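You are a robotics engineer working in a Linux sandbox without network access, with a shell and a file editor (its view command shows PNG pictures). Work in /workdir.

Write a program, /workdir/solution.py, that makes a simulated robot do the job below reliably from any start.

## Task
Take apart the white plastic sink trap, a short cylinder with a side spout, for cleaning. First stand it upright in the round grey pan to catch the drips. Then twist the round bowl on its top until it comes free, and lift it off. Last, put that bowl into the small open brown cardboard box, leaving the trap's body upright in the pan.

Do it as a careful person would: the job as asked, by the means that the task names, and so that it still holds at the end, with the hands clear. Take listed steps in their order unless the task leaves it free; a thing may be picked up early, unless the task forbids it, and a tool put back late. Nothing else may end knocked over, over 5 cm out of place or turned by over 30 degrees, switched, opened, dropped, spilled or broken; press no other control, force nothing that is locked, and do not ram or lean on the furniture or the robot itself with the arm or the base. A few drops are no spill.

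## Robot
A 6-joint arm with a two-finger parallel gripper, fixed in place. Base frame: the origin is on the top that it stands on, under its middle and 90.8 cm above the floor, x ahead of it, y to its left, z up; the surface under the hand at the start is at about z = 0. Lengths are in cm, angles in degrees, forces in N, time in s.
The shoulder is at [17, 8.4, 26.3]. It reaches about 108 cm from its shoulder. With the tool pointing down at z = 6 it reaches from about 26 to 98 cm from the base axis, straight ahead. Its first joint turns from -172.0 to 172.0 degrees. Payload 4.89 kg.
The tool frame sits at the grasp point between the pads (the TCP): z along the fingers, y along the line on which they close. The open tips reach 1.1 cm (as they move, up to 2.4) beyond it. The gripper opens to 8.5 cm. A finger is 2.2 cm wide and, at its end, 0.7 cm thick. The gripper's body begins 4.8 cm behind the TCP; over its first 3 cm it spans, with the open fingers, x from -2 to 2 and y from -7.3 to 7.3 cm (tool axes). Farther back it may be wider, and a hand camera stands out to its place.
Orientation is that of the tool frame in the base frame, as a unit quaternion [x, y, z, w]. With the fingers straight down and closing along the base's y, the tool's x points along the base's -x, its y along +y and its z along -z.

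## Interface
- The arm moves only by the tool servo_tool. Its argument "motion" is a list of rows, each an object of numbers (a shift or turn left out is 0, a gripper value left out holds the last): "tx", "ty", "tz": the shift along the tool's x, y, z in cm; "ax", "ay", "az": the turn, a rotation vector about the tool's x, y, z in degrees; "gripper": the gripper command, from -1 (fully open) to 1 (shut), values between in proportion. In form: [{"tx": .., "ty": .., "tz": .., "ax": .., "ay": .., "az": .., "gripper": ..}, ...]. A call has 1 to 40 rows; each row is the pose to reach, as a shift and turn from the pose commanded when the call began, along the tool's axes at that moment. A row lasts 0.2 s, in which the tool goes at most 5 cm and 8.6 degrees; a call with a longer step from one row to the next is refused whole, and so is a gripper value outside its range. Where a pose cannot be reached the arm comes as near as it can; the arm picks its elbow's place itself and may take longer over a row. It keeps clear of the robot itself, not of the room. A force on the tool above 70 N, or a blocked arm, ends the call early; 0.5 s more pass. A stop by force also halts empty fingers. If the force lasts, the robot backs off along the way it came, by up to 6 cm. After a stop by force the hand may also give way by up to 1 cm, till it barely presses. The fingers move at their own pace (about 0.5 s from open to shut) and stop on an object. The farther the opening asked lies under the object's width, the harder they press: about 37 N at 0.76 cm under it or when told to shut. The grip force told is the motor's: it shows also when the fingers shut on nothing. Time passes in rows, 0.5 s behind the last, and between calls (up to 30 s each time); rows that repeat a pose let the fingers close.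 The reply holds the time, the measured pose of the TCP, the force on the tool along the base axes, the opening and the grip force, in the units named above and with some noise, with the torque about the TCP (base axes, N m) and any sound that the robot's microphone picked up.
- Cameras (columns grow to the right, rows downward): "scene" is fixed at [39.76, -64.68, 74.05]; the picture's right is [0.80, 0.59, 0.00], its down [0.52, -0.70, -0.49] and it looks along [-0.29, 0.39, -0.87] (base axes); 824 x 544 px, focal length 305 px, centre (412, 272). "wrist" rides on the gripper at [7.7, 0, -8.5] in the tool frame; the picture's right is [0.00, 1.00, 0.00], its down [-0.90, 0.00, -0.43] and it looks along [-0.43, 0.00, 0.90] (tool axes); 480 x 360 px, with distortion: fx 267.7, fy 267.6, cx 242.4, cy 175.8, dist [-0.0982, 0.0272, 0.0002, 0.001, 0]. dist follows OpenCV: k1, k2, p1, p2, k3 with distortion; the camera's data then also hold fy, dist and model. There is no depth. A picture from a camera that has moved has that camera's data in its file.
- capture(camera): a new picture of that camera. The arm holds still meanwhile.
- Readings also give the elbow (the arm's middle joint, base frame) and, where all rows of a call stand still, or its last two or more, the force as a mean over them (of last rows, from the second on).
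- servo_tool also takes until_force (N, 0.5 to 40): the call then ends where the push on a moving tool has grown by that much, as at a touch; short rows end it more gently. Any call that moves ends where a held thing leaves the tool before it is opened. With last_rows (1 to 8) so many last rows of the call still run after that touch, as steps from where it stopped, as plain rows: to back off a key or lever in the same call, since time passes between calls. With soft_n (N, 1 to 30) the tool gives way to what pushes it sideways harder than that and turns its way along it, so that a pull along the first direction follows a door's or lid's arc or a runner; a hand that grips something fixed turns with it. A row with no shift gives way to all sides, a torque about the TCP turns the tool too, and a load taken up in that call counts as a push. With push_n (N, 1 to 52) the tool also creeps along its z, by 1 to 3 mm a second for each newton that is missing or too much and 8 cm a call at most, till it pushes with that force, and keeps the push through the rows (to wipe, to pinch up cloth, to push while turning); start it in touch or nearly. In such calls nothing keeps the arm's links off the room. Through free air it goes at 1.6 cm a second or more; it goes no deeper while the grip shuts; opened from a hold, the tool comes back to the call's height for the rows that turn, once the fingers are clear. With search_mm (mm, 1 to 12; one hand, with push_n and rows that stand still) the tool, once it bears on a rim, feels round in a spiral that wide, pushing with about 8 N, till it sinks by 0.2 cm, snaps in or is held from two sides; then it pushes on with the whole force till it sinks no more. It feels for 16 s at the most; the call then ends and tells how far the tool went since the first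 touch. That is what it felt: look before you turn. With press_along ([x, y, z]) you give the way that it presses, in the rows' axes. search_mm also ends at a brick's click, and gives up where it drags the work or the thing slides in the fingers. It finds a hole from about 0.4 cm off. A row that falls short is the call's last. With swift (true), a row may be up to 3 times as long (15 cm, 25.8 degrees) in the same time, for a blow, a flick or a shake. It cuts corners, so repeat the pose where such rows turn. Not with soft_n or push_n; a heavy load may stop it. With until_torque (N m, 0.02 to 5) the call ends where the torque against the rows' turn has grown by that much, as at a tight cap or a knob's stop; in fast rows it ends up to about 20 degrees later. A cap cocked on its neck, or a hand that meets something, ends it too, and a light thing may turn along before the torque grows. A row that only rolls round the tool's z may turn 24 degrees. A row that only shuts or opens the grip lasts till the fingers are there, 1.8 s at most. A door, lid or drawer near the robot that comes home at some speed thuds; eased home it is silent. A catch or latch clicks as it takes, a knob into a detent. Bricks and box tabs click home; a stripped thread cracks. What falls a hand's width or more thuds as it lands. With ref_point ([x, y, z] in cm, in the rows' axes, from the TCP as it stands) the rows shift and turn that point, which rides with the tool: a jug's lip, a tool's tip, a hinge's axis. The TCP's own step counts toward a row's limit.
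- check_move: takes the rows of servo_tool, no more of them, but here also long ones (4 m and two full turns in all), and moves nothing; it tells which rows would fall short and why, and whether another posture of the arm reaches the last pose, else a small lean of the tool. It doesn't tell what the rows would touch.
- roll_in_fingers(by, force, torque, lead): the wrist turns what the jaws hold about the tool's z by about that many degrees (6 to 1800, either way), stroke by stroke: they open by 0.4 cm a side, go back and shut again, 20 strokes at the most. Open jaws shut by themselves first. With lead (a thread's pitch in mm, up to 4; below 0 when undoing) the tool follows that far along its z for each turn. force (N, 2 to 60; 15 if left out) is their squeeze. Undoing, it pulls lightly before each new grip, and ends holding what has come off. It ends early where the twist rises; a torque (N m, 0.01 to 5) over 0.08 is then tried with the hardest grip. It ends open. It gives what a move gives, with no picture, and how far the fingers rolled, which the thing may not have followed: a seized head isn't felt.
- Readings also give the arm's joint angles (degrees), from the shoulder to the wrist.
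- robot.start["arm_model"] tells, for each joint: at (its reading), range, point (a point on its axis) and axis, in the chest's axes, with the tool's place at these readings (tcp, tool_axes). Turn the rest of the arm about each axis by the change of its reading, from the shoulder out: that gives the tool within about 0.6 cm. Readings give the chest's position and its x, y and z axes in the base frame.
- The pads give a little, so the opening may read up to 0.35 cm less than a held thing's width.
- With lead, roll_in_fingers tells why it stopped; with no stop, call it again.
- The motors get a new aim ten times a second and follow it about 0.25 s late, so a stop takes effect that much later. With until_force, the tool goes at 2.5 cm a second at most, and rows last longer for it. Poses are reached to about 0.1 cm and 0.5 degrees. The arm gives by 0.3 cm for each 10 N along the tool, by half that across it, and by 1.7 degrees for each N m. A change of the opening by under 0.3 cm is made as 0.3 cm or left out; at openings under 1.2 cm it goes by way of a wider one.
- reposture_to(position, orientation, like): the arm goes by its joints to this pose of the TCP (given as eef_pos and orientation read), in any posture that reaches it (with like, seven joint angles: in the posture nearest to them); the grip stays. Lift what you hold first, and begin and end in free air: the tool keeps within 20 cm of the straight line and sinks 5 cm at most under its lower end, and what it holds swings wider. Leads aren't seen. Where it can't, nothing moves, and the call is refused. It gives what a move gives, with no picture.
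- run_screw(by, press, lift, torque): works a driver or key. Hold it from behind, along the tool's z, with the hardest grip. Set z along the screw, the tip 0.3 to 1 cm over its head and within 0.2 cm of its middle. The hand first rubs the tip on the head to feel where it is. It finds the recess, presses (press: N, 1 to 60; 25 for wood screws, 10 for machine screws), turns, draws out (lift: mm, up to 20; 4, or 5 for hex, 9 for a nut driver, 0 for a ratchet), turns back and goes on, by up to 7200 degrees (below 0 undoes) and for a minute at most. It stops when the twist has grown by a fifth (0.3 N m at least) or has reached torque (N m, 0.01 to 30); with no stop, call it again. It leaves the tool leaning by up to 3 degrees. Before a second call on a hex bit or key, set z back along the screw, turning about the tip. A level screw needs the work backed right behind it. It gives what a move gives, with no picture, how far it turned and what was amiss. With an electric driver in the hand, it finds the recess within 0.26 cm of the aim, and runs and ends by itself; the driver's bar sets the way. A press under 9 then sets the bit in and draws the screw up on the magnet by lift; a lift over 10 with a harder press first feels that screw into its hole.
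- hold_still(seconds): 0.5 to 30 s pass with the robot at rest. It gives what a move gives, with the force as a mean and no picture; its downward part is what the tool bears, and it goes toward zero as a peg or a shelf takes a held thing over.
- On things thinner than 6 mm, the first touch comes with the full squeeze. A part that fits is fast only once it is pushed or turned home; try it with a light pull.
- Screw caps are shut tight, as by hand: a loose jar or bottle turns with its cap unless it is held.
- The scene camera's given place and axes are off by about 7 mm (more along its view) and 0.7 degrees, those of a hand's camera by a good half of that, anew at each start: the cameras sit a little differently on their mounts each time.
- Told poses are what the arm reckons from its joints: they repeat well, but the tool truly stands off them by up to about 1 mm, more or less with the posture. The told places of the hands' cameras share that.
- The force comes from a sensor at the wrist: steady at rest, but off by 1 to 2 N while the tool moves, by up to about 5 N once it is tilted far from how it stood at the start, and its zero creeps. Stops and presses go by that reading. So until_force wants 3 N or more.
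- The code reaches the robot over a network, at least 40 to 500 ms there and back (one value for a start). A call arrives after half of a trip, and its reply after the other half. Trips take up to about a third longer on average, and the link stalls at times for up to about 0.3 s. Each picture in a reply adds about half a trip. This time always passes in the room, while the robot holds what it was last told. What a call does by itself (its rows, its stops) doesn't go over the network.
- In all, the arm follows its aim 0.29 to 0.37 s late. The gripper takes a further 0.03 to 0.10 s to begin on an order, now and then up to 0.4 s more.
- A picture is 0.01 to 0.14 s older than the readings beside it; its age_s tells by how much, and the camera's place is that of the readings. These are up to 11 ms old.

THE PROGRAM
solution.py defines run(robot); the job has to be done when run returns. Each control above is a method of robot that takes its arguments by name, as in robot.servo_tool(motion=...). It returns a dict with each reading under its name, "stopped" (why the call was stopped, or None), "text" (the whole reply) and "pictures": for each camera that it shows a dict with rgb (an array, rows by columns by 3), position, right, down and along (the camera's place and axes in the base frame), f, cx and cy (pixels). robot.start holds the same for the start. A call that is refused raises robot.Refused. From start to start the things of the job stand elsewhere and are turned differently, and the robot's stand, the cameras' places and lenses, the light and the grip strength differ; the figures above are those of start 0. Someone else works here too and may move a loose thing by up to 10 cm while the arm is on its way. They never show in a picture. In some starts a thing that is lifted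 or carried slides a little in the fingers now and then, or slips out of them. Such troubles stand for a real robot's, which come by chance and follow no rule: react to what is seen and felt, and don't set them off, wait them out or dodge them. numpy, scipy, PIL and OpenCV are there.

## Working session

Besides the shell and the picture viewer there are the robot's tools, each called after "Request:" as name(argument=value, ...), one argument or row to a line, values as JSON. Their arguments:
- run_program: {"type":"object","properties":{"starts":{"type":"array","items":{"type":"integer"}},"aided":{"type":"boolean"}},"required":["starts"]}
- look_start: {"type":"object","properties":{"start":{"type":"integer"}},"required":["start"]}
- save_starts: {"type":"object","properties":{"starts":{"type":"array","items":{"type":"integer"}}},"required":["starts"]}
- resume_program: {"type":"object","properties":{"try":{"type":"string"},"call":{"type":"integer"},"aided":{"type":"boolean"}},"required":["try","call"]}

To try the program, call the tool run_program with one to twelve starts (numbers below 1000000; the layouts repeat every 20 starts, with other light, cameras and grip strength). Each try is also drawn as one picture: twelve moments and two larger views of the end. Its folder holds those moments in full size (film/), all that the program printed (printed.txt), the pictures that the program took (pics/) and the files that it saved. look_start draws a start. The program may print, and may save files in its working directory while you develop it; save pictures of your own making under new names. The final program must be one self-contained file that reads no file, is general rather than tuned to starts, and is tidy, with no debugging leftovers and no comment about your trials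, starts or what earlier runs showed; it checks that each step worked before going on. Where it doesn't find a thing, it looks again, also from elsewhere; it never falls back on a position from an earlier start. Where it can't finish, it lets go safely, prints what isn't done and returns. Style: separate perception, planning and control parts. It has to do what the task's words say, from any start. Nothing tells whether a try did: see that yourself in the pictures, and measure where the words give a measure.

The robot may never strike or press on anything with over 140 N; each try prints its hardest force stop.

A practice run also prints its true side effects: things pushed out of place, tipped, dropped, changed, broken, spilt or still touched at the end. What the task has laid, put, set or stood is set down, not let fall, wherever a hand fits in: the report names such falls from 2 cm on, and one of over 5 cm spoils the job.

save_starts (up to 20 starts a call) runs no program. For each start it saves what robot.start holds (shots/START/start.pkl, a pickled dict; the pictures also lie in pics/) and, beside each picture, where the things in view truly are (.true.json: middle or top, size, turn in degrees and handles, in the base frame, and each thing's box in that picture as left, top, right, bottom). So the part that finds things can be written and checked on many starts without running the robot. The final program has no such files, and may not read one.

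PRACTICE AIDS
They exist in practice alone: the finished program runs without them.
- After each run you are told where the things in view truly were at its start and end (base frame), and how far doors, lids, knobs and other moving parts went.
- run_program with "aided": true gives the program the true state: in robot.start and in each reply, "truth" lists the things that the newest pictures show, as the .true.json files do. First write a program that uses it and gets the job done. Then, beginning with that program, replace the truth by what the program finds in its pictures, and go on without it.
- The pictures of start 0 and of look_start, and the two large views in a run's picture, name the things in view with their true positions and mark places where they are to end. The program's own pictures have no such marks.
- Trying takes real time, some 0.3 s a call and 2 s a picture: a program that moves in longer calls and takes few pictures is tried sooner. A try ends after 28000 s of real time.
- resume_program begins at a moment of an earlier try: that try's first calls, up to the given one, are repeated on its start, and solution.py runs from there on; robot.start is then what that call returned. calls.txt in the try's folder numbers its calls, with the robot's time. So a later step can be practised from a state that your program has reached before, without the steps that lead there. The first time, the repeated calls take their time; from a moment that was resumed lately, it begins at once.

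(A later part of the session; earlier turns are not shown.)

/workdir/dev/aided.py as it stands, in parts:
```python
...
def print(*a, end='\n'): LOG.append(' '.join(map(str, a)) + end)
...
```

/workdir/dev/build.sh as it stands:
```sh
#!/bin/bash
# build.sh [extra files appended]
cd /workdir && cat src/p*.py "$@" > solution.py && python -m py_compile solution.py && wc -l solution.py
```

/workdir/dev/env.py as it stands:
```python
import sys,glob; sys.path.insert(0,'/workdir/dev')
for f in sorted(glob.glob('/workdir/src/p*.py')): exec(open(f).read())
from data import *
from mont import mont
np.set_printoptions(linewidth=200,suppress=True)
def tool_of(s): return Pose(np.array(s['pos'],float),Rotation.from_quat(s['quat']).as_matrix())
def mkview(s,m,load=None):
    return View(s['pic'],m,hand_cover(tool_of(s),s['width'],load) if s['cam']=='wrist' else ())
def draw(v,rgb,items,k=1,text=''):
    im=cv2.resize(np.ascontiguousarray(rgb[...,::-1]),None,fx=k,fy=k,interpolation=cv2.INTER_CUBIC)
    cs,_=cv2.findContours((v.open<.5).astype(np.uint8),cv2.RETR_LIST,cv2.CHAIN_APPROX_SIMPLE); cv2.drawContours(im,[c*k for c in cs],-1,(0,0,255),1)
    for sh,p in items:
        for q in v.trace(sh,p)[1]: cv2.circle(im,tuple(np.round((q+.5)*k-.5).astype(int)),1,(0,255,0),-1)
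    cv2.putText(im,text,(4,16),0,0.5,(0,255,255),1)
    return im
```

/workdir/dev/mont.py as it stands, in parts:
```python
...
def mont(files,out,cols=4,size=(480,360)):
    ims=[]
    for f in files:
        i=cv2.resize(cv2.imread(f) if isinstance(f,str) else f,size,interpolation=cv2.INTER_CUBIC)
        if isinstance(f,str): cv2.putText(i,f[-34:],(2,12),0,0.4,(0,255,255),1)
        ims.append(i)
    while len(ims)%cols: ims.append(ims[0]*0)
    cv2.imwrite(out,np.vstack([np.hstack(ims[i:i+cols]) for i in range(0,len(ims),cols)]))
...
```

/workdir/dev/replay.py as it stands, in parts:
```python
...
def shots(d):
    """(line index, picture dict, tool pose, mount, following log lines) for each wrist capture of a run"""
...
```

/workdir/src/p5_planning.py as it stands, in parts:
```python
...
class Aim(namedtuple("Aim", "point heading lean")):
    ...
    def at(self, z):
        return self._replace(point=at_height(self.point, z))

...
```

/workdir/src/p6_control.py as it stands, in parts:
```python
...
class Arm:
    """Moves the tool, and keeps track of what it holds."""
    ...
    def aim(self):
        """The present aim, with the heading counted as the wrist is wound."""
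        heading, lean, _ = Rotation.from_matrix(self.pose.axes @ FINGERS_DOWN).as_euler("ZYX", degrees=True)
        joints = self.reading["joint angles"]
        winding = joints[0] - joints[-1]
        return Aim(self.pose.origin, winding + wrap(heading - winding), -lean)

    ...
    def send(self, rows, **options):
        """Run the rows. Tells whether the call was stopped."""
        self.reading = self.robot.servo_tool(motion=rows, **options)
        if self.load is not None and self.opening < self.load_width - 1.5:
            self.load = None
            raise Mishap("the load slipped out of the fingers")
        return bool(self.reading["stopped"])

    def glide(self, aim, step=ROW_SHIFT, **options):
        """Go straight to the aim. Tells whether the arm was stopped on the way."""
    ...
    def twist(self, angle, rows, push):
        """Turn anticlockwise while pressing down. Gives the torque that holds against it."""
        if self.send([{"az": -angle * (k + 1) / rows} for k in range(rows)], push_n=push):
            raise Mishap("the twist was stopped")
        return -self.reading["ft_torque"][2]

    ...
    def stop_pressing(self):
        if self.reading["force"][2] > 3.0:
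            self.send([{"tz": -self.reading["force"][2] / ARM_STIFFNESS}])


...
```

```bash
cd /workdir && grep -A14 "the body came up" runs/019_start8/log.txt | grep -v "^   pic" | cut -c1-170 | head -14; awk '$2>262 && $2<282' runs/019_start8/calls.txt | tr '\n' ';'
cat > /tmp/a.py <<'EOF'
exec(open('/workdir/dev/replay.py').read())
S=shots('runs/019_start19'); mont([s['file'] for s in S if int(s['next'][0].split()[0])>232][:3],'/tmp/m.png',3,(480,360))
EOF
python /tmp/a.py
```

```text
240 free_bowl RAISED Mishap('the body came up with the bowl') A(68.26,-38.72,19.29 h-140 l-0) F[0.3, -0.1, -1.7] Tz0.0 w6.8 g30.5 None
246 lower [A(68.30,-38.75,9.65 h-140 l-0) 4] -> None A(68.33,-38.82,9.63 h-140 l-0) F[0.9, -0.1, 0.6] Tz0.01 w6.8 g30.2 
250 put_back [] -> None A(68.30,-38.78,18.66 h-140 l-0) F[0.8, 0.1, 0.0] Tz0.0 w8.51 g0.1 
251 search [trap [68.3, -38.8, 0.0] 14.00] -> [M0.72@(68.34,-39.02,0.00 y-17 t0) M0.51@(68.24,-38.93,0.00 y-81 t0) M0.49@(68.20,-39.06,0.00 y37 t0) M0.43@(68.25,-39.10,0.
255 search [trap [68.3, -39.0, 0.0] 14.00] -> [M0.85@(68.54,-38.89,0.00 y-19 t0) M0.64@(68.55,-38.87,-0.00 y-80 t0) M0.59@(68.59,-38.88,-0.00 y-151 t0) M0.38@(74.42,-45.6
260 search [trap [68.5, -38.9, 0.0] 14.00] -> [M0.82@(68.58,-38.61,0.00 y-20 t0) M0.62@(68.55,-38.66,0.00 y44 t0) M0.57@(68.61,-38.55,0.00 y-120 t0) M0.57@(68.62,-38.66,0
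260 enter  -> True  trap (68.41,-38.76,0.56 y-19 t0) [0.88] mount [-0.06 -0.15  0.46 -0.52  0.21  0.12]
260 enter  -> True  pan (69.39,-40.93,0.00 y0 t0) [0.82] mount [-0.05 -0.13  0.48 -0.48  0.2   0.14]
271 find_again [bowl (68.41,-38.76,6.10 y0 t0)] -> M0.89@(68.34,-38.77,6.10 y0 t0)  
277 grip [A(68.34,-38.77,7.95 h-199 l0) (68.34,-38.77,6.10 y0 t0) 6.82] -> None A(68.29,-38.75,8.03 h-198 l0) F[0.2, 0.9, 2.5] Tz0.01 w6.92 g30.1 
279 twist [0.00 3 14.00] -> -0.01 A(68.32,-38.78,8.03 h-198 l0) F[-3.0, 2.9, 15.0] Tz0.01 w6.92 g30.9 
116 267.6 s servo_tool;117 270.8 s servo_tool;118 271.0 s capture;119 275.6 s servo_tool;120 277.4 s servo_tool;121 278.8 s servo_tool;122 280.8 s servo_tool;123 281.8 s servo_tool;
```

View /tmp/m.png

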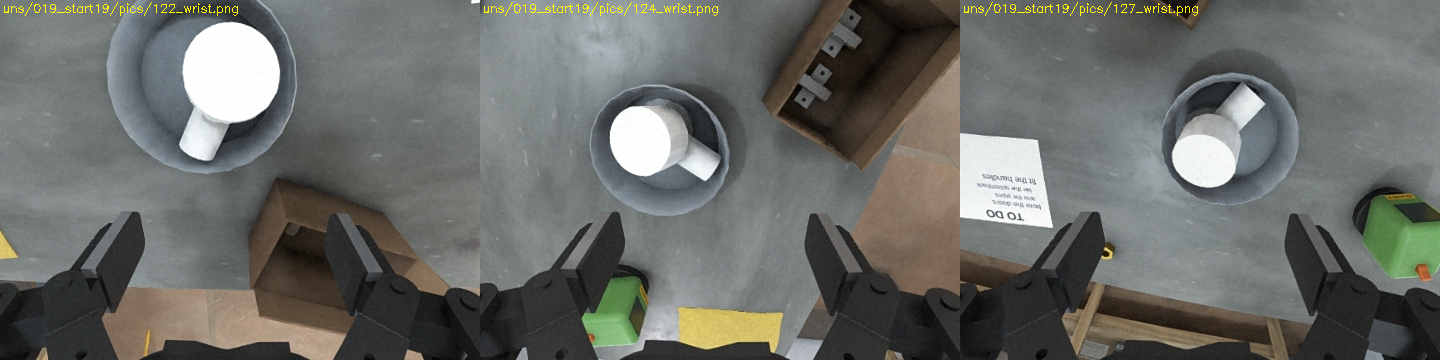

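```bash
cd /workdir && cat > /tmp/x.py <<'EOF'


def run(robot):
    arm = Arm(robot)
    def show(tag):
        r = arm.reading; print(tag, np.round(r['eef_pos'], 2), r['force'], r['ft_torque'], r['grip_width'], r['text'][-60:].replace('\n', ' ') if 'sound' in r['text'] else '')
    def lift(tag):
        arm.stop_pressing(); arm.send([{'tz': -1.0}, {'tz': -2.0}]); arm.reading = robot.hold_still(seconds=1.0); show(tag)
        robot.capture(camera='wrist'); arm.glide(arm.aim.at(7.5), step=0.5, until_force=4)
    arm.glide(arm.aim._replace(heading=arm.aim.heading + 25)); show('ccw free')
    lift('lift0')
    for k in range(3): arm.twist(-12, 3, 20); show('cw')
    for k in range(3): arm.twist(12, 3, 20); show('ccw')
    lift('lift1')
    arm.twist(0, 4, 30)
    for ax in ('ax', 'ay'):
        for a in (3, -6, 3): arm.send([{ax: a / 2}, {ax: a}], push_n=30, ref_point=[0, 0, 1.5]); show('rock ' + ax)
    for k in range(3): arm.twist(12, 3, 20); show('ccw')
    lift('lift2')
EOF
dev/build.sh /tmp/x.py
```

```text
1280 solution.py
```

Request:
resume_program(
  try="019_start8",
  call=120,
  aided=true,
)

```text
start 8: the program ran to its end; ended at 319 s after 31 calls; force stops 0; side effects: trap bowl is still touched; picture: runs/020_start8/film.png
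truly, at the start (base frame, cm): bottle trap middle [58.0, -57.9, 3.5], turned -45.0 degrees; drip pan middle [69.3, -41.0, 2.5], turned -45.0 degrees; trap bowl middle [56.6, -56.5, 7.8], turned -45.0 degrees; small open carton middle [62.4, -2.5, 6.6], turned -141.0 degrees; brass nut middle [43.2, -48.8, 0.7], turned -45.0 degrees; snag list middle [33.2, -29.0, 0.0], its own corners [[46.1, -28.8, 0.0], [28.9, -16.8, 0.1], [20.3, -29.1, 0.0], [37.5, -41.1, 0.0]], 100% lying open
truly, at the end (base frame, cm): bottle trap middle [70.0, -37.6, 3.9], turned 32.0 degrees; drip pan middle [70.5, -39.5, 2.5], turned -22.0 degrees; trap bowl middle [68.4, -38.7, 8.6], turned -160.0 degrees; small open carton middle [62.4, -2.5, 6.6], turned -141.0 degrees; brass nut middle [43.2, -48.8, 0.7], turned -45.0 degrees; line laser middle [84.9, -63.6, 5.0], turned 155.0 degrees; line laser switch middle [83.9, -65.7, 10.8], turned to -0.0 degrees (shut 0.0, open 50.0); snag list middle [33.2, -29.0, 0.0], its own corners [[46.1, -28.8, 0.0], [28.9, -16.8, 0.1], [20.3, -29.1, 0.0], [37.5, -41.1, 0.0]], 100% lying open
truly, parts that move: line laser switch turns from 0 (shut) to 50 (open) degrees: -0 at the start, -0 to -0 on the way, -0 at the end
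ccw free [ 68.28 -38.8    8.08] [-0.3, -0.7, 2.4] [0.0, 0.1, 0.0] 6.92 
lift0 [ 68.25 -38.78   9.93] [0.6, 0.2, -1.9] [-0.03, 0.1, 0.0] 6.92 
cw [ 68.36 -38.85   8.01] [-3.6, 2.9, 17.9] [-0.03, 0.04, 0.07] 6.92 
cw [ 68.37 -38.85   7.96] [-0.9, 3.7, 19.3] [0.17, 0.14, 0.07] 6.92 
cw [ 68.39 -38.87   7.93] [-1.8, 4.3, 18.0] [0.13, -0.09, 0.07] 6.92 
ccw [ 68.39 -38.91   7.91] [1.2, 0.9, 17.1] [0.07, 0.04, -0.06] 6.92 
ccw [ 68.39 -38.88   7.89] [-1.6, -0.1, 19.1] [0.08, 0.05, -0.06] 6.92 
ccw [ 68.42 -38.91   7.82] [0.4, 0.7, 16.5] [-0.01, 0.12, 0.02] 6.88 
lift1 [ 68.21 -38.81   9.71] [0.5, -0.2, -0.7] [0.04, 0.07, 0.0] 6.88 
rock ax [ 68.44 -39.03   7.69] [-3.1, 3.5, 30.8] [-0.79, 0.1, -0.04] 6.92 
rock ax [ 68.43 -38.81   7.66] [-1.3, 1.4, 28.7] [1.28, 0.11, 0.03] 6.92 
rock ax [ 68.48 -38.92   7.63] [-2.3, -1.8, 28.4] [0.14, 0.08, 0.01] 6.92 
rock ay [ 68.51 -38.94   7.64] [5.6, 1.8, 28.9] [0.09, 0.75, -0.03] 6.92 
rock ay [ 68.45 -38.99   7.65] [-7.2, 2.2, 31.4] [0.15, -0.83, 0.05] 6.92 
rock ay [ 68.42 -39.     7.61] [-0.3, 1.2, 29.0] [-0.07, 0.18, 0.03] 6.92 
ccw [ 68.38 -38.98   7.62] [-2.2, -0.7, 20.2] [0.01, 0.08, -0.35] 6.92 
ccw [ 68.43 -38.95   7.62] [-1.1, -0.5, 20.1] [0.03, 0.05, -0.37] 6.92 
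ccw [ 68.41 -38.96   7.61] [1.6, 0.1, 18.0] [-0.02, 0.11, -0.31] 6.92 
lift2 [ 68.24 -38.75   9.63] [0.2, -0.1, -1.9] [0.01, 0.04, 0.0] 6.92
```

```bash
cd /workdir; ls; ls src dev; cat dev/build.sh; wc -l src/*
```

```text
__pycache__
dev
pics
runs
shots
solution.py
src
start0
dev:
aided.py
base.py
build.sh
calib.py
cam.py
data.py
ends.py
env.py
fault.py
good_v1.py
good_v1_traced.py
lib.py
mont.py
replay.py
shapes0.py
src_v1
summ.py
t1.py
t2.py
t3.py
t4.py
t5.py
t6.py
t7.py
t8.py
trace.py

src:
p1_geometry.py
p2_things.py
p3_perception.py
p4_search.py
p5_planning.py
p6_control.py
p7_job.py
#!/bin/bash
# build.sh [extra files appended]
cd /workdir && cat src/p*.py "$@" > solution.py && python -m py_compile solution.py && wc -l solution.py
  156 src/p1_geometry.py
   44 src/p2_things.py
  177 src/p3_perception.py
  210 src/p4_search.py
  213 src/p5_planning.py
  242 src/p6_control.py
  219 src/p7_job.py
 1261 total
```

```bash
cd /workdir; cat src/p1*.py src/p2*.py src/p3*.py
```

```text
"""Take a sink trap apart: stand it in the pan, unscrew its bowl, put the bowl in the box.

Lengths are in cm, angles in degrees, forces in N and torques in N m, all in the base frame
unless a name says otherwise.
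"""
from collections import namedtuple

import cv2
import numpy as np
from scipy.spatial import ConvexHull
from scipy.spatial.transform import Rotation

# ======================================================================================
# Geometry
# ======================================================================================

UP = np.array([0.0, 0.0, 1.0])


def wrap(angle):
    return (angle + 180.0) % 360.0 - 180.0


def toward(heading):
    """The level unit vector of a heading."""
    return np.array([np.cos(np.radians(heading)), np.sin(np.radians(heading)), 0.0])


def heading_of(vector):
    return np.degrees(np.arctan2(vector[1], vector[0]))


def at_height(point, z):
    return np.array([point[0], point[1], z])


def apart(a, b):
    """The level distance between two points."""
    return np.hypot(a[0] - b[0], a[1] - b[1])


def yawed(angle):
    return Rotation.from_euler("z", angle, degrees=True).as_matrix()


class Pose(namedtuple("Pose", "origin axes")):
    """A frame: its origin, and its axes as the columns of a matrix."""

    def out(self, points):
        return np.asarray(points, float) @ self.axes.T + self.origin

    def into(self, points):
        return (np.asarray(points, float) - self.origin) @ self.axes

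    def carrying(self, inner):
        """The pose of a frame that is given in this one."""
        return Pose(self.out(inner.origin), self.axes @ inner.axes)

    def relative(self, outer):
        """Another frame as this one sees it."""
        return Pose(self.into(outer.origin), self.axes.T @ outer.axes)

    def nudged(self, step):
        """Shifted by step[:3] and turned about its origin by the rotation vector step[3:]."""
        return Pose(self.origin + step[:3], cv2.Rodrigues(np.radians(step[3:]))[0] @ self.axes)

    @property
    def yaw(self):
        return heading_of(self.axes[:, 0])

    @property
    def tilt(self):
        return np.degrees(np.arccos(np.clip(self.axes[2, 2], -1.0, 1.0)))

    @property
    def bearing(self):
        """The heading toward which the frame is tilted."""
        return heading_of(self.axes[:, 2])


def ring(radius, z, sides=24):
    angles = np.linspace(0.0, 2 * np.pi, sides, endpoint=False)
    return np.c_[radius * np.cos(angles), radius * np.sin(angles), np.full(sides, z)]


def drum(radius, bottom, top):
    return np.r_[ring(radius, bottom), ring(radius, top)]


def block(xs, ys, zs):
    return np.array([[x, y, z] for x in xs for y in ys for z in zs], float)


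def sheet(corners, thickness):
    return np.r_[np.array(corners, float), np.add(corners, thickness)]


class Shape:
    """A rigid thing as a union of convex parts, which can tell the edges that an eye sees."""

    def __init__(self, parts, outline_only, spacing=0.9):
        self.parts = parts
        self.outline_only = outline_only
        self.corners = np.vstack(parts)
        self.planes, samples = [], []
        for part in parts:
            hull = ConvexHull(part)
            self.planes.append(np.unique(hull.equations.round(6), axis=0))
            for face, neighbours in enumerate(hull.neighbors):
                for k, other in enumerate(neighbours):
                    left, right = hull.equations[face, :3], hull.equations[other, :3]
                    if other < face or left @ right > 0.9999:
                        continue
                    a, b = part[np.delete(hull.simplices[face], k)]
                    length = np.linalg.norm(b - a)
                    count = int(np.ceil(length / spacing))
                    samples += [np.r_[a + (b - a) * (i + 0.5) / count, (b - a) / length, left, right]
                                for i in range(count) if length > 0.4]
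        self.points, self.tangents, self.left, self.right = np.split(np.array(samples), 4, axis=1)
        self.sharp = np.sum(self.left * self.right, axis=1) < 0.6

    def gap(self, points):
        """About how far the nearest of these points stays outside the shape."""
        return min(np.max(points @ planes[:, :3].T + planes[:, 3], axis=1).min() for planes in self.planes)

    def blocks(self, eye, points, farthest):
        """Which rays from the eye to the points meet a part within that share of their length."""
        hit = np.zeros(len(points), bool)
        for planes in self.planes:
            height = planes[:, :3] @ eye + planes[:, 3]
            slope = (points - eye) @ planes[:, :3].T + 1e-12
            crossing = -height / slope
            enter = np.where(slope < 0, crossing, 0.0).max(1)
            leave = np.where(slope > 0, crossing, np.inf).min(1)
            hit |= (enter < leave) & (enter < farthest)
        return hit

    def edges(self, eye):
        """Points and tangents of the edges seen from the eye, all in the shape's own frame.

        On the outline, the tangents run clockwise as the eye sees them.
        """
        sight = eye - self.points
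        left, right = np.sum(self.left * sight, 1) > 0, np.sum(self.right * sight, 1) > 0
        keep = left != right
        if not self.outline_only:
            keep |= left & right & self.sharp
        points, tangents = self.points[keep], self.tangents[keep]
        outward = np.cross(sight[keep], tangents)
        sense = np.sign(np.sum(outward * (self.left + self.right)[keep], 1))[:, None]
        if self.outline_only:
            outward *= sense / np.linalg.norm(outward, axis=1, keepdims=True)
            hidden = self.blocks(eye, points + 0.12 * outward, np.inf)
        else:
            hidden = self.blocks(eye, points + 0.03 * (self.left + self.right)[keep], 1.0)
        return points[~hidden], (tangents * sense)[~hidden]


# ======================================================================================
# The things of the job
# ======================================================================================

BOWL_RADIUS, BOWL_HEIGHT = 3.41, 4.5
TRAP_HEIGHT, NECK_HEIGHT, NECK_RADIUS = 10.0, 7.0, 2.8
BOWL_SEAT = 5.7                  # height of the bowl's lower edge on the body, half unscrewed
BOWL_FLATS = 14                  # on the shut trap, one of them faces at right angles to the spout
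PAN_RADIUS, PAN_HEIGHT, PAN_FLOOR = 7.9, 5.1, 0.4
BOX_HALF_WIDTH, BOX_HALF_LENGTH, BOX_RIM, BOX_TOP = 4.65, 7.35, 8.7, 13.3
FULL_OPENING = 8.5
SLIDE_ALLOWANCE = 1.5            # how far a held thing may have slid down between the fingers

Thing = namedtuple("Thing", "shape pose")    # the hand's load has its pose in the tool's frame


def body_parts():
    """Flange, barrel and spout. The origin is under the axis, and the spout points along x."""
    spout = drum(1.77, 0.0, 7.4)[:, ::-1] + 3.27 * UP
    return [drum(3.5, 0.0, 0.8), drum(NECK_RADIUS, 0.0, NECK_HEIGHT), spout]


def box_parts():
    """Walls, floor, a long flap that leans in over the +x wall and a torn one on the +y end."""
    x, y, rim, card = BOX_HALF_WIDTH, BOX_HALF_LENGTH, BOX_RIM, 0.25
    parts = [block((-x, x), (-y, y), (0.0, 0.4))]
    for side in (-1, 1):
        parts.append(block((side * x, side * (x - card)), (-y, y), (0.0, rim)))
        parts.append(block((-x, x), (side * y, side * (y - card)), (0.0, rim)))
    parts.append(sheet([(x, -6.9, rim), (x, 6.9, rim), (3.68, 6.9, 12.6), (3.68, -6.9, 12.6)],
                       (-card, 0.0, -0.06)))
    for piece in ([(-4.5, rim), (0.1, rim), (0.1, 13.0), (-4.5, 13.0)],
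                  [(0.1, rim), (4.5, rim), (4.5, 10.6), (0.1, 11.4)]):
        parts.append(sheet([(u, y + 0.35 * (z - rim), z) for u, z in piece], (0.0, -card, 0.08)))
    return parts


BODY = Shape(body_parts(), outline_only=True)
TRAP = Shape(body_parts() + [drum(BOWL_RADIUS, TRAP_HEIGHT - BOWL_HEIGHT, TRAP_HEIGHT)], outline_only=True)
BOWL = Shape([drum(BOWL_RADIUS, 0.0, BOWL_HEIGHT)], outline_only=True)
PAN = Shape([np.r_[ring(6.6, 0.0), ring(PAN_RADIUS, PAN_HEIGHT)]], outline_only=False)
BOX = Shape(box_parts(), outline_only=False)


# ======================================================================================
# Perception
# ======================================================================================

SLIDING = (0, 1)                 # which numbers of Pose.nudged a fit may change
SHIFTING = (0, 1, 2)
ON_TABLE = (0, 1, 5)
FREE = (0, 1, 2, 3, 4, 5)
MOUNT_ERROR = np.array([0.3, 0.3, 0.4, 0.4, 0.4, 0.4])
EDGE_CONTRAST = 1.6              # Lab units a pixel at which an edge counts half
LEAST_SEEN = 0.45                # the share of its edges that a thing must show for a full score
WARMTH = np.array([0.0, 1.0, 0.5])   # the direction from grey to brown in Lab

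Match = namedtuple("Match", "score pose")
Sighting = namedtuple("Sighting", "shape pose freedoms views")


def sample(image, pixels):
    flat = pixels.reshape(-1, 1, 2).astype(np.float32)
    rows = [cv2.remap(image, flat[i:i + 30000], None, cv2.INTER_LINEAR)
            for i in range(0, len(flat), 30000)]
    return np.vstack(rows).reshape(pixels.shape[:-1] + image.shape[2:])


def saturate(contrast):
    contrast = np.maximum(contrast, 0.0) ** 2
    return contrast / (contrast + EDGE_CONTRAST ** 2)


def ramp(value, low, high):
    return np.clip((value - low) / (high - low), 0.0, 1.0)


class View:
    """One picture with its camera. The mount is a correction shared by that camera's views."""

    def __init__(self, picture, mount, cover=()):
        self.told = Pose(np.array(picture["position"], float),
                         np.array([picture[k] for k in ("right", "down", "along")], float).T)
        self.mount = mount
        self.focal = np.array([picture["f"], picture.get("fy", picture["f"])])
        self.centre = np.array([picture["cx"], picture["cy"]])
        self.distortion = np.array(picture.get("dist", np.zeros(5)), float)
        rgb = np.asarray(picture["rgb"], np.float32) / 255.0
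        self.lab = cv2.GaussianBlur(cv2.cvtColor(rgb, cv2.COLOR_RGB2Lab), (0, 0), 0.9)
        gain = np.float32([1.0, 1.5, 1.5]) / 8
        self.gx = cv2.Sobel(self.lab, cv2.CV_32F, 1, 0) * gain
        self.gy = cv2.Sobel(self.lab, cv2.CV_32F, 0, 1) * gain
        self.open = np.zeros(rgb.shape[:2], np.float32)
        self.open[3:-3, 3:-3] = 1.0
        for corners in cover:
            outline = cv2.convexHull(self.project(corners).astype(np.int32))
            cv2.fillConvexPoly(self.open, outline, 0.0)
        colours = self.lab[self.open > 0][::7]
        coolest = np.argsort(colours @ WARMTH)[:2 * len(colours) // 5]
        self.bench = np.median(colours[coolest], axis=0)
        self.maps = {}

    def camera(self, change=0.0):
        shift, turn = np.split(self.mount + change, 2)
        return Pose(self.told.out(shift), self.told.axes @ cv2.Rodrigues(np.radians(turn))[0])

    def project(self, points, change=0.0):
        local = self.camera(change).into(points)
        depth = np.maximum(local[..., 2], 1.0)
        x, y = np.clip(local[..., 0] / depth, -3, 3), np.clip(local[..., 1] / depth, -3, 3)
        k1, k2, p1, p2, k3 = self.distortion
        r2 = x * x + y * y
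        radial = 1 + r2 * (k1 + r2 * (k2 + r2 * k3))
        bent = np.stack([x * radial + 2 * p1 * x * y + p2 * (r2 + 2 * x * x),
                         y * radial + 2 * p2 * x * y + p1 * (r2 + 2 * y * y)], -1)
        return bent * self.focal + self.centre

    def scale_at(self, point):
        """Pixels to a centimetre."""
        return self.focal[0] / max(self.camera().into(point)[2], 1.0)

    def contrast(self, gx, gy, normals, bright):
        """How clear an edge with these normals is; a bright thing has to darken along them."""
        nx, ny = normals[..., 0:1], normals[..., 1:2]
        through, along = gx * nx + gy * ny, gy * nx - gx * ny
        if bright:
            return -through[..., 0] - np.abs(along[..., 0])
        return np.linalg.norm(through, axis=-1) - 1.5 * np.linalg.norm(along, axis=-1)

    def edge_maps(self, bright, slack):
        """For 16 directions of the normal, how clear an edge lies within slack pixels."""
        if (bright, slack) not in self.maps:
            disc = cv2.getStructuringElement(cv2.MORPH_ELLIPSE, (2 * slack + 1, 2 * slack + 1))
            normals = np.float32(ring(1.0, 0.0, 16)[:16 if bright else 8, :2])
            maps = [cv2.dilate(saturate(self.contrast(self.gx, self.gy, normal, bright)), disc)
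                    for normal in normals]
            self.maps[bright, slack] = np.float16(maps if bright else 2 * maps)
        return self.maps[bright, slack]

    def trace(self, shape, pose):
        """The shape's seen edge points, their pixels and normals, and their shares of the length."""
        points, tangents = shape.edges(pose.into(self.camera().origin))
        pixels = self.project(pose.out(points))
        run = self.project(pose.out(points + 0.1 * tangents)) - pixels
        length = np.linalg.norm(run, axis=1) + 1e-9
        return points, pixels, np.c_[run[:, 1], -run[:, 0]] / length[:, None], length / length.sum()

    def probe(self, shape, pose, reach):
        """Look across each edge of the shape for the picture's edge, up to reach pixels away."""
        points, pixels, normals, shares = self.trace(shape, pose)
        offsets = np.arange(-reach - 1, reach + 2)
        spots = pixels[:, None] + offsets[:, None] * normals[:, None]
        profile = self.contrast(sample(self.gx, spots), sample(self.gy, spots), normals[:, None],
                                shape.outline_only)
        before, middle, after = profile[:, :-2], profile[:, 1:-1], profile[:, 2:]
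        peaks = np.where((middle >= before) & (middle >= after), np.maximum(middle, 0.0), 0.0)
        best = np.argmax(np.sqrt(peaks) * np.exp(-(offsets[1:-1] / reach) ** 2), axis=1)
        before, middle, after, peak = (a[np.arange(len(best)), best]
                                       for a in (before, middle, after, peaks))
        finer = np.clip(0.5 * (after - before) / (2 * middle - before - after + 1e-6), -0.5, 0.5)
        in_sight = sample(self.open, spots).min(1) > 0.99
        return points, pixels, normals, shares * in_sight, offsets[1:-1][best] + finer, saturate(peak)


def fit(sightings, reaches=(8, 6, 4, 3, 2, 2), mount=None):
    """Move the sightings' poses until their shapes' edges lie on those of the pictures.

    With a mount, that is corrected too, in place.
    """
    poses = [sighting.pose for sighting in sightings]
    starts = np.cumsum([0] + [len(sighting.freedoms) for sighting in sightings])
    size = starts[-1] + (0 if mount is None else 6)
    steps = 0.01 * np.eye(6)
    for reach in reaches:
        normal, right = np.eye(size) * 0.05, np.zeros(size)
        for i, (shape, _, freedoms, views) in enumerate(sightings):
            for view in views:
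                points, pixels, normals, shares, misses, clarity = view.probe(shape, poses[i], reach)
                moved = [view.project(poses[i].nudged(steps[k]).out(points)) for k in freedoms]
                columns = list(range(starts[i], starts[i + 1]))
                if mount is not None:
                    moved += [view.project(poses[i].out(points), step) for step in steps]
                    columns += range(size - 6, size)
                slopes = np.sum((np.array(moved) - pixels) * normals, axis=2) / 0.01
                weights = 60 * shares * clarity / (1 + (2.5 * misses / reach) ** 2)
                normal[np.ix_(columns, columns)] += (slopes * weights) @ slopes.T
                right[columns] += slopes @ (weights * misses)
        if mount is not None:
            normal[-6:, -6:] += np.diag(MOUNT_ERROR ** -2.0)
            right[-6:] -= mount / MOUNT_ERROR ** 2
        change = np.linalg.solve(normal, right)
        for i, sighting in enumerate(sightings):
            step = np.zeros(6)
            step[list(sighting.freedoms)] = change[starts[i]:starts[i + 1]]
            poses[i] = poses[i].nudged(step)
        if mount is not None:
            mount += change[-6:]
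    return poses


def edge_score(shape, pose, view):
    """The share of the shape's edges in sight that the picture confirms."""
    _, _, _, shares, misses, clarity = view.probe(shape, pose, 2)
    return np.sum(shares * clarity * np.exp(-(misses / 2.0) ** 2)) / max(shares.sum(), LEAST_SEEN)


def hand_cover(tool, opening, load):
    """Convex solids that hide the scene from the hand's camera: the fingers and what they hold."""
    half, tip = opening / 2, 1.5 + 1.3 * np.sqrt(max(0.0, 1 - opening / FULL_OPENING))
    solids = []
    for side in (-1, 1):
        knuckle = block((-1.6, 1.6), (side * (half - 0.3), side * (half + 1.6)), [-2.3])
        solids.append(np.r_[knuckle, block((-1.4, 1.4), (side * (half - 0.3), side * (half + 1.0)), [tip])])
        solids.append(np.r_[knuckle, block((-2.2, 2.2), (0.0, side * 8.0), [-5.2])])
    if load is not None:
        for part in load.shape.parts:
            points = load.pose.out(part + 0.08 * (part - part.mean(0)))
            solids.append(np.r_[points, points + SLIDE_ALLOWANCE * UP])
    return [tool.out(solid) for solid in solids]
```

```bash
cd /workdir; cat src/p4*.py src/p5*.py
```

```text
# ---- Searching a picture ----------------------------------------------------------------

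WORK_RANGE = (25.0, 102.0)       # distances from the base at which things are looked for
WORK_SECTOR = 75.0               # and how far to either side of straight ahead
TILE, GRID = 8.0, 0.8

Region = namedtuple("Region", "middle radius")
EVERYWHERE = Region(np.zeros(3), WORK_RANGE[1])


def region_around(places, margin):
    middle = at_height(np.mean(places, axis=0), 0.0)
    return Region(middle, max(apart(place, middle) for place in places) + margin)


def is_white(inside, around, bench):
    chroma = np.linalg.norm(inside[..., 1:] - bench[1:], axis=-1)
    return ramp(inside[..., 0] / (around[..., 0] + 1.0), 1.0, 1.2) * ramp(chroma, 18.0, 11.0)


def is_pale(inside, around, bench):
    """White, though it may be in its own shadow."""
    return is_white(inside, 0.6 * around, bench)


def is_steel_grey(inside, around, bench):
    chroma = np.linalg.norm(inside[..., 1:] - bench[1:], axis=-1)
    return (ramp(around[..., 2] - inside[..., 2], -3.0, 0.0) * ramp(chroma, 16.0, 11.0)
            * ramp(inside[..., 0] / (around[..., 0] + 1.0), 0.45, 0.65))


def is_brown(inside, around, bench):
    return (ramp((inside - bench) @ WARMTH, 1.0, 4.0)
            * ramp(inside[..., 0] / (around[..., 0] + 1.0), 1.1, 0.9))


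def standing(step, z=0.0):
    return [Pose(z * UP, yawed(yaw)) for yaw in np.arange(0.0, 360.0, step)]


def lying(span, rolls):
    """Ways for a round thing to lie on its side, rolled about its own axis by these angles."""
    return [Pose(BOWL_RADIUS * UP, Rotation.from_euler("ZYZ", [yaw, 90, roll], degrees=True).as_matrix())
            for yaw in np.arange(0.0, span, 15.0) for roll in rolls]


class Sought(namedtuple("Sought", "name shape stances freedoms colour heart core clear trust body",
                        defaults=[None])):
    """What to look for.

    The stances are lists of likely poses, each list at one height. The colour test compares a disc
    of radius core, at height heart on the thing's axis, with a ring of radius clear around it.
    A close view is believed from the score trust on. For the loose bowl, body tells where the
    trap's body stands, which looks much like it.
    """

    def heart_at(self, pose):
        return pose.out(self.heart * UP)

    def credit(self, pose):
        """How far a match with this pose counts. Nothing is sunk in the table.

        The loose bowl is high up on the body's neck, or else low down and beside it. When it lies,
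        its outline is so plain that the corner of any white sheet resembles it.
        """
        if pose.out(self.shape.corners)[:, 2].min() < -1.0:
            return 0.0
        if self.body is None:
            return 1.0
        heart = self.heart_at(pose)
        if heart[2] > NECK_HEIGHT:
            return float(apart(heart, self.body) < 2.0)
        if apart(heart, self.body) < NECK_RADIUS + BOWL_HEIGHT / 2 - 0.5:
            return 0.0
        return 0.75 if abs(pose.tilt - 90.0) < 30.0 else 1.0


A_PAN = Sought("pan", PAN, [standing(360.0)], SLIDING, is_steel_grey, PAN_HEIGHT, 6.8, 12.0, 0.5)
A_BOX = Sought("box", BOX, [standing(7.5)], ON_TABLE, is_brown, BOX_RIM, 4.6, 14.0, 0.4)
SPOUTED = [standing(15.0), lying(360.0, (-125, -77, 77, 125))]
A_TRAP = Sought("trap", TRAP, SPOUTED, FREE, is_white, 7.7, 2.4, 9.0, 0.6)
A_BODY = Sought("body", BODY, SPOUTED, FREE, is_white, 5.0, 2.0, 9.0, 0.6)
A_BOWL = Sought("bowl", BOWL, [standing(360.0), standing(360.0, BOWL_SEAT + PAN_FLOOR), lying(180.0, (0,))],
                FREE, is_pale, BOWL_HEIGHT / 2, 2.2, 7.0, 0.43)


def colour_score(sought, view, hearts):
    """How well the colours at and around these points suit what is sought."""
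    colours = []
    for pattern in (np.r_[ring(sought.core, 0.0, 14), ring(sought.core / 2, 0.0, 7)],
                    ring(sought.clear, -hearts[0, 2] / 2, 16)):
        pixels = view.project(hearts[:, None] + pattern)
        seen = sample(view.open, pixels) > 0.5
        ranked = np.sort(np.where(seen[..., None], sample(view.lab, pixels), 1e3), axis=1)
        colours.append(ranked[np.arange(len(hearts)), seen.sum(1) // 2])
    return sought.colour(*colours, view.bench)


def appraise(sought, pose, views):
    """How well the views confirm the pose. The poorest counts half, and one will do for the colour."""
    edges = sorted(edge_score(sought.shape, pose, view) for view in views)
    colour = max(colour_score(sought, view, sought.heart_at(pose)[None])[0] for view in views)
    return sought.credit(pose) * colour * np.average(edges, weights=[0.5] + [1.0] * (len(views) - 1))


def tiles_in_sight(view, around, radius):
    rungs = np.arange(-np.ceil(radius / TILE), np.ceil(radius / TILE) + 1) * TILE
    offsets = block(rungs, rungs, [0.0])
    tiles = offsets[np.linalg.norm(offsets, axis=1) < radius + TILE / 2] + around
    distance = np.linalg.norm(tiles[:, :2], axis=1)
    spots = view.project(tiles) / view.open.shape[::-1]
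    return tiles[(distance > WORK_RANGE[0]) & (distance < WORK_RANGE[1])
                 & (np.abs(heading_of(tiles.T)) < WORK_SECTOR)
                 & np.all((spots > -0.2) & (spots < 1.2), axis=1)]


def rough_matches(sought, stances, view, around, radius):
    """The best place for each stance in each tile of the surface, by edge directions alone."""
    steps = np.arange(-TILE / 2, TILE / 2, GRID)
    shifts = block(steps, steps, [0.0])
    last = np.array(view.open.shape[::-1]) - 1
    for tile in tiles_in_sight(view, around + sought.heart_at(stances[0])[2] * UP, radius):
        colour = colour_score(sought, view, tile + shifts)
        likely, colour = shifts[colour > 0.4], colour[colour > 0.4]
        if not len(likely):
            continue
        slack = int(np.clip(round(0.55 * GRID * view.scale_at(tile)), 1, 8))
        maps = view.edge_maps(sought.shape.outline_only, slack)
        for stance in stances:
            pose = Pose(tile - stance.axes[:, 2] * sought.heart, stance.axes)
            points, _, normals, shares = view.trace(sought.shape, pose)
            picked = np.searchsorted(np.cumsum(shares), np.linspace(0.005, 0.995, 64))
            turn = np.arctan2(normals[picked, 1], normals[picked, 0]) / (2 * np.pi)
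            spots = view.project(pose.out(points[picked]) + likely[:, None])
            u, v = np.moveaxis(np.clip(spots.round().astype(int), 0, last), -1, 0)
            seen = view.open[v, u]
            found = maps[np.round(turn * len(maps)).astype(int) % len(maps), v, u] * seen
            scores = colour * found.sum(1) / np.maximum(seen.sum(1), 64 * LEAST_SEEN)
            yield Match(scores.max(), Pose(pose.origin + likely[scores.argmax()], pose.axes))


def distinct(matches, count, gap, angle):
    """The best matches that differ from each other in place or in turn."""
    kept = []
    for match in sorted(matches, key=lambda m: -m.score):
        if len(kept) < count and all(
                apart(match.pose.origin, other.pose.origin) > gap
                or np.trace(match.pose.axes.T @ other.pose.axes) < 1 + 2 * np.cos(np.radians(angle))
                for other in kept):
            kept.append(match)
    return kept


def refine(sought, seed, view):
    """Fit a pose to one view, which tells its place and turn but hardly its height and tilt."""
    freedoms = [k for k in sought.freedoms if k in ON_TABLE]
    pose = fit([Sighting(sought.shape, seed, freedoms, [view])])[0]
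    return Match(appraise(sought, pose, [view]), pose)


def search(sought, view, around, radius):
    """Plausible matches for the sought thing on the level surface around a point, best first."""
    rough = [match for stances in sought.stances
             for match in distinct(rough_matches(sought, stances, view, around, radius), 10, 2.0, 25.0)]
    view.maps.clear()
    matches = distinct([refine(sought, match.pose, view) for match in rough], 5, 4.0, 40.0)
    return [match for match in matches if match.score > 0.6 * sought.trust]


def likely_places(sought, view, region):
    return [sought.heart_at(match.pose) for match in distinct(search(sought, view, *region), 3, 6.0, 180.0)]


def find_again(sought, pose, view):
    """The best match within about a centimetre of a known pose."""
    freedoms = [k for k in sought.freedoms if k in SHIFTING]
    seeds = [Pose(pose.origin + shift, pose.axes) for shift in np.r_[[np.zeros(3)], ring(0.7, 0.0, 6)]]
    poses = [fit([Sighting(sought.shape, seed, freedoms, [view])])[0] for seed in seeds]
    return max((Match(edge_score(sought.shape, found, view) * (abs(found.origin[2] - pose.origin[2]) < 1.5),
                      Pose(at_height(found.origin, pose.origin[2]), pose.axes)) for found in poses),
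               key=lambda match: match.score)


class Layout:
    """Where the things were last seen from several sides. These views also calibrate the camera."""

    def __init__(self):
        self.mount = np.zeros(6)
        self.sightings = {}

    def __getitem__(self, sought):
        return self.sightings[sought.name].pose

    def enter(self, sought, views, seeds):
        """Fit each seed to all the views, and keep the best if it is convincing."""
        before = self.mount.copy()
        best_score, best = sought.trust, None
        for seed in seeds:
            trial = {**self.sightings, sought.name: Sighting(sought.shape, seed, sought.freedoms, views)}
            poses = fit(list(trial.values()), (8, 8, 6, 6, 4, 3, 2, 2), self.mount)
            trial = {name: trial[name]._replace(pose=pose) for name, pose in zip(trial, poses)}
            score = appraise(sought, trial[sought.name].pose, views)
            if score > best_score:
                best_score, best = score, (trial, self.mount.copy())
            self.mount[:] = before
        if best is not None:
            self.sightings, self.mount[:] = best
        return best is not None


# ======================================================================================
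# Planning
# ======================================================================================

FINGERS_DOWN = np.diag([-1.0, 1.0, -1.0])
ROLL_RANGE = 168.0               # how far the heading may lie from the arm's swing
VIEW_REACH = 88.0
DEEP_GRIP, SHALLOW_GRIP = 2.65, 1.1      # depths of the TCP under a thing's top
APPROACH = 9.0                   # length of the straight way to and from a grip
SPOUT_ROOM = 2.05                # the trap's axis stands this far from the pan's middle
SPOUT_SKEW = 25.0                # and its spout this far round toward the wall that is to stop it
BOX_SPOT = np.array([-0.42, 0.0, 0.0])   # the middle of the gap beside the box's flap
AMPLE_GAP = 2.0
HARDEST_PUSH = 50.0
UPRIGHT, FALLEN = 8.0, 40.0      # tilts up to which a thing stands, and from which it lies
RAISING_LEAN = 45.0
TURNING_HEIGHT = BOX_TOP + 11.0  # here the trap clears the box whichever way it is turned

# Points on the open hand's outside, in the tool's frame.
HAND = np.vstack([block((-1.1, 0.0, 1.1), (-5.1, -4.3, 4.3, 5.1), np.arange(-2.0, 1.5, 0.8)),
                  block((-1.5, 0.0, 1.5), (-6.4, -5.5, 5.5, 6.4), (-4.2, -3.4, -2.6)),
                  block((-2.0, 0.0, 2.0), np.linspace(-7.3, 7.3, 15), (-7.8, -6.3, -4.8)),
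                  block((5.0, 7.5, 10.0), (-2.5, 0.0, 2.5), (-10.0, -7.5))])


class Aim(namedtuple("Aim", "point heading lean")):
    """A pose of the tool: its camera looks toward the heading, and its fingers lean that way."""

    @property
    def pose(self):
        turn = Rotation.from_euler("ZY", [self.heading, -self.lean], degrees=True)
        return Pose(self.point, turn.as_matrix() @ FINGERS_DOWN)

    def at(self, z):
        return self._replace(point=at_height(self.point, z))

    def backed(self, distance):
        return self._replace(point=self.pose.out(-distance * UP))

    def blended(self, other, share):
        return Aim(*(mine + share * (theirs - mine) for mine, theirs in zip(self, other)))


def swing(point):
    """The first joint's angle when the hand is over the point."""
    x, y = point[0] - 6.0, point[1]
    return np.degrees(np.arctan2(y, x) - np.arcsin(min(13.4 / np.hypot(x, y), 1.0)))


def wound(point, heading):
    """The nearest heading that the wrist can take over the point."""
    return swing(point) + np.clip(wrap(heading - swing(point)), -ROLL_RANGE, ROLL_RANGE)


def reach_below(load):
    """How far the fingers or their load may hang under the TCP."""
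    if load is None:
        return 2.4
    return np.max(load.pose.out(load.shape.corners)[:, 2]) + SLIDE_ALLOWANCE


def travel_height(load):
    """The TCP's height at which everything on the table is cleared."""
    return BOX_TOP + 1.0 + reach_below(load)


def clearance(points, obstacles):
    return min([AMPLE_GAP] + [thing.shape.gap(thing.pose.into(points)) for thing in obstacles])


def viewpoint(target, turn, load):
    """From where the hand's camera sees the target clear of the fingers and their load."""
    heading = swing(target) + turn
    point = target + (-1.8 if load is None else 5.0) * toward(heading)
    point[:2] *= min(1.0, VIEW_REACH / np.linalg.norm(point[:2]))
    height = target[2] + (17.0 if turn else 22.0)
    return Aim(at_height(point, max(height, travel_height(load))), heading, 0.0)


def overviews(region):
    """High places from which the hand's camera takes in the region."""
    azimuths = heading_of(region.middle) + 0.44 * region.radius * np.array([0.0, -1.0, 1.0])
    return [Aim(55.0 * toward(azimuth) + 42.0 * UP, azimuth, -10.0) for azimuth in azimuths]


def flat_headings(trap):
    """Headings at which the jaws lie on two flats of the shut trap's bowl."""
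    return trap.yaw + 360.0 / BOWL_FLATS * np.arange(BOWL_FLATS)


def roomiest(aims, favourite, obstacles):
    """Of these grips, one that leaves the hand room and whose heading is near the favourite."""
    aims = [aim._replace(heading=wound(aim.point, aim.heading)) for aim in aims]
    return max(aims, key=lambda aim: clearance(aim.pose.out(HAND), obstacles)
               - 0.002 * abs(aim.heading - favourite))


def grip_on_end(point, pose, headings, favourite, obstacles):
    """A grip along a round thing's axis; on an upright one, with one of these headings."""
    if pose.tilt < UPRIGHT:
        return roomiest([Aim(point, heading, 0.0) for heading in headings], favourite, obstacles)
    return roomiest([Aim(point, pose.bearing, -pose.tilt), Aim(point, pose.bearing + 180.0, pose.tilt)],
                    swing(point), obstacles)


def grip_on_side(point, pose, obstacles):
    """A grip from straight above, across a lying round thing."""
    return roomiest([Aim(point + 0.4 * UP, pose.bearing + turn, 0.0) for turn in (0.0, 180.0)],
                    swing(point), obstacles)


def plan_station(trap, pan):
    """Where and which way a fallen trap is laid for raising: where it first stood, foot to the pan.

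    It lies across the arm's reach, so that the hand leans sideways and the wrist stays high.
    """
    ways = swing(trap.origin) + np.array([-90.0, 90.0])
    return Aim(at_height(trap.origin, 0.0), min(ways, key=lambda way: toward(way) @ pan.origin), 0.0)


def plan_trap_grip(sought, pose, station, obstacles):
    """A grip on the top of the trap or of its body; on one laid at the station, a grip to raise it."""
    top = np.max(sought.shape.corners[:, 2])
    if pose.tilt < FALLEN:
        point = pose.out((top - (DEEP_GRIP if sought is A_TRAP else 0.8)) * UP)
        return grip_on_end(point, pose, flat_headings(pose), wound(point, pose.yaw), obstacles)
    point = pose.out((top - (DEEP_GRIP if sought is A_TRAP else 0.7)) * UP)
    if (abs(pose.tilt - 90.0) < UPRIGHT and apart(point, station.point) < 7.0
            and abs(wrap(pose.bearing - station.heading)) < 30.0):
        return Aim(point, wound(point, pose.bearing), -RAISING_LEAN)
    return grip_on_side(point, pose, obstacles)


def plan_bowl_grip(bowl, favourite, obstacles):
    """A grip across the bowl that is shallow enough to enter the box."""
    middle = bowl.out(BOWL_HEIGHT / 2 * UP)
    bowl = Pose(middle, bowl.axes if bowl.tilt < 90.0 else bowl.axes * [1.0, -1.0, -1.0])
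    if bowl.tilt > FALLEN:
        return grip_on_side(middle, bowl, obstacles)
    end = bowl.out((BOWL_HEIGHT / 2 - SHALLOW_GRIP) * UP)
    return grip_on_end(end, bowl, np.arange(0.0, 360.0, 10.0), wound(end, favourite), obstacles)


def slant(load):
    """The tool's lean at which its load is upright."""
    return np.degrees(np.arctan2(-load.pose.axes[0, 2], -load.pose.axes[2, 2]))


def resting(load, spot, heading, lean):
    """Where the tool is when its load rests on that spot."""
    aim = Aim(np.zeros(3), wound(spot, heading), lean)
    held = aim.pose.carrying(load.pose).out(load.shape.corners)
    return aim._replace(point=spot - at_height(held.mean(0), held[:, 2].min()))


def plan_station_spot(load, station):
    """Stand a slanted load at the station if the hand can lean that far, else lay it there."""
    lean = slant(load)
    if abs(lean) < RAISING_LEAN + UPRIGHT:
        return resting(load, station.point, station.heading + 180.0 * (lean > 0), lean)
    return resting(load, station.point, station.heading + 180.0 * (lean < 0), lean - 90.0 * np.sign(lean))


def plan_pan_spot(load, heading, pan, box):
    """Where the tool is when its load stands in the pan, with room to twist it beside the box."""
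    options = []
    for turn in np.arange(-ROLL_RANGE, ROLL_RANGE + 1.0, 6.0):
        aim = Aim(np.zeros(3), swing(pan.origin) + turn, slant(load))
        held = aim.pose.carrying(load.pose)
        foot = at_height(pan.origin, PAN_FLOOR) - SPOUT_ROOM * toward(held.yaw - SPOUT_SKEW)
        aim = aim._replace(point=foot - held.origin)
        swept = np.r_[aim.pose.out(HAND), foot + ring(7.5, 12.0, 48)]
        options.append((clearance(swept, [Thing(BOX, box)]) - 0.002 * abs(aim.heading - heading), aim))
    return max(options, key=lambda option: option[0])[1]


def height_over_pan(load):
    return PAN_HEIGHT + 0.8 + reach_below(load)


def carry_height(start, goal, load, box):
    """The goal's own height, unless the box is in the way or the load has to be tipped."""
    points = np.r_[HAND, load.pose.out(load.shape.corners) + SLIDE_ALLOWANCE * UP]
    way = [start.at(goal.point[2]).blended(goal, share).pose.out(points) for share in np.linspace(0, 1, 20)]
    if abs(start.lean - goal.lean) < 10.0 and clearance(np.vstack(way), [Thing(BOX, box)]) > 1.0:
        return goal.point[2]
    return travel_height(load)


def plan_box_spot(load, box):
    """Where the tool is when the bowl is on the box's floor, with the fingers along the box."""
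    return resting(load, box.out(BOX_SPOT), box.yaw, 0.0)


def hard_push(grip_force, failures):
    """As much push as jaws of this strength bear, and more each time that it was too little."""
    return float(min(max(1.5 * grip_force, 30.0) + 8.0 * failures, HARDEST_PUSH))


def seated_bowl(place):
    """The bowl's pose on a trap that stands in the pan at this place."""
    return Pose(at_height(place, PAN_FLOOR + BOWL_SEAT), np.eye(3))


def stands_in(pan, pose):
    return pose.tilt < 6.0 and apart(pose.origin, pan.origin) < 3.4 and pose.origin[2] < PAN_FLOOR + 0.8


def lies_in(box, bowl):
    x, y, z = np.abs(box.into(bowl.out(BOWL_HEIGHT / 2 * UP)))
    return x < BOX_HALF_WIDTH - 1.5 and y < BOX_HALF_LENGTH - 1.5 and z < BOX_RIM - 2.5
```

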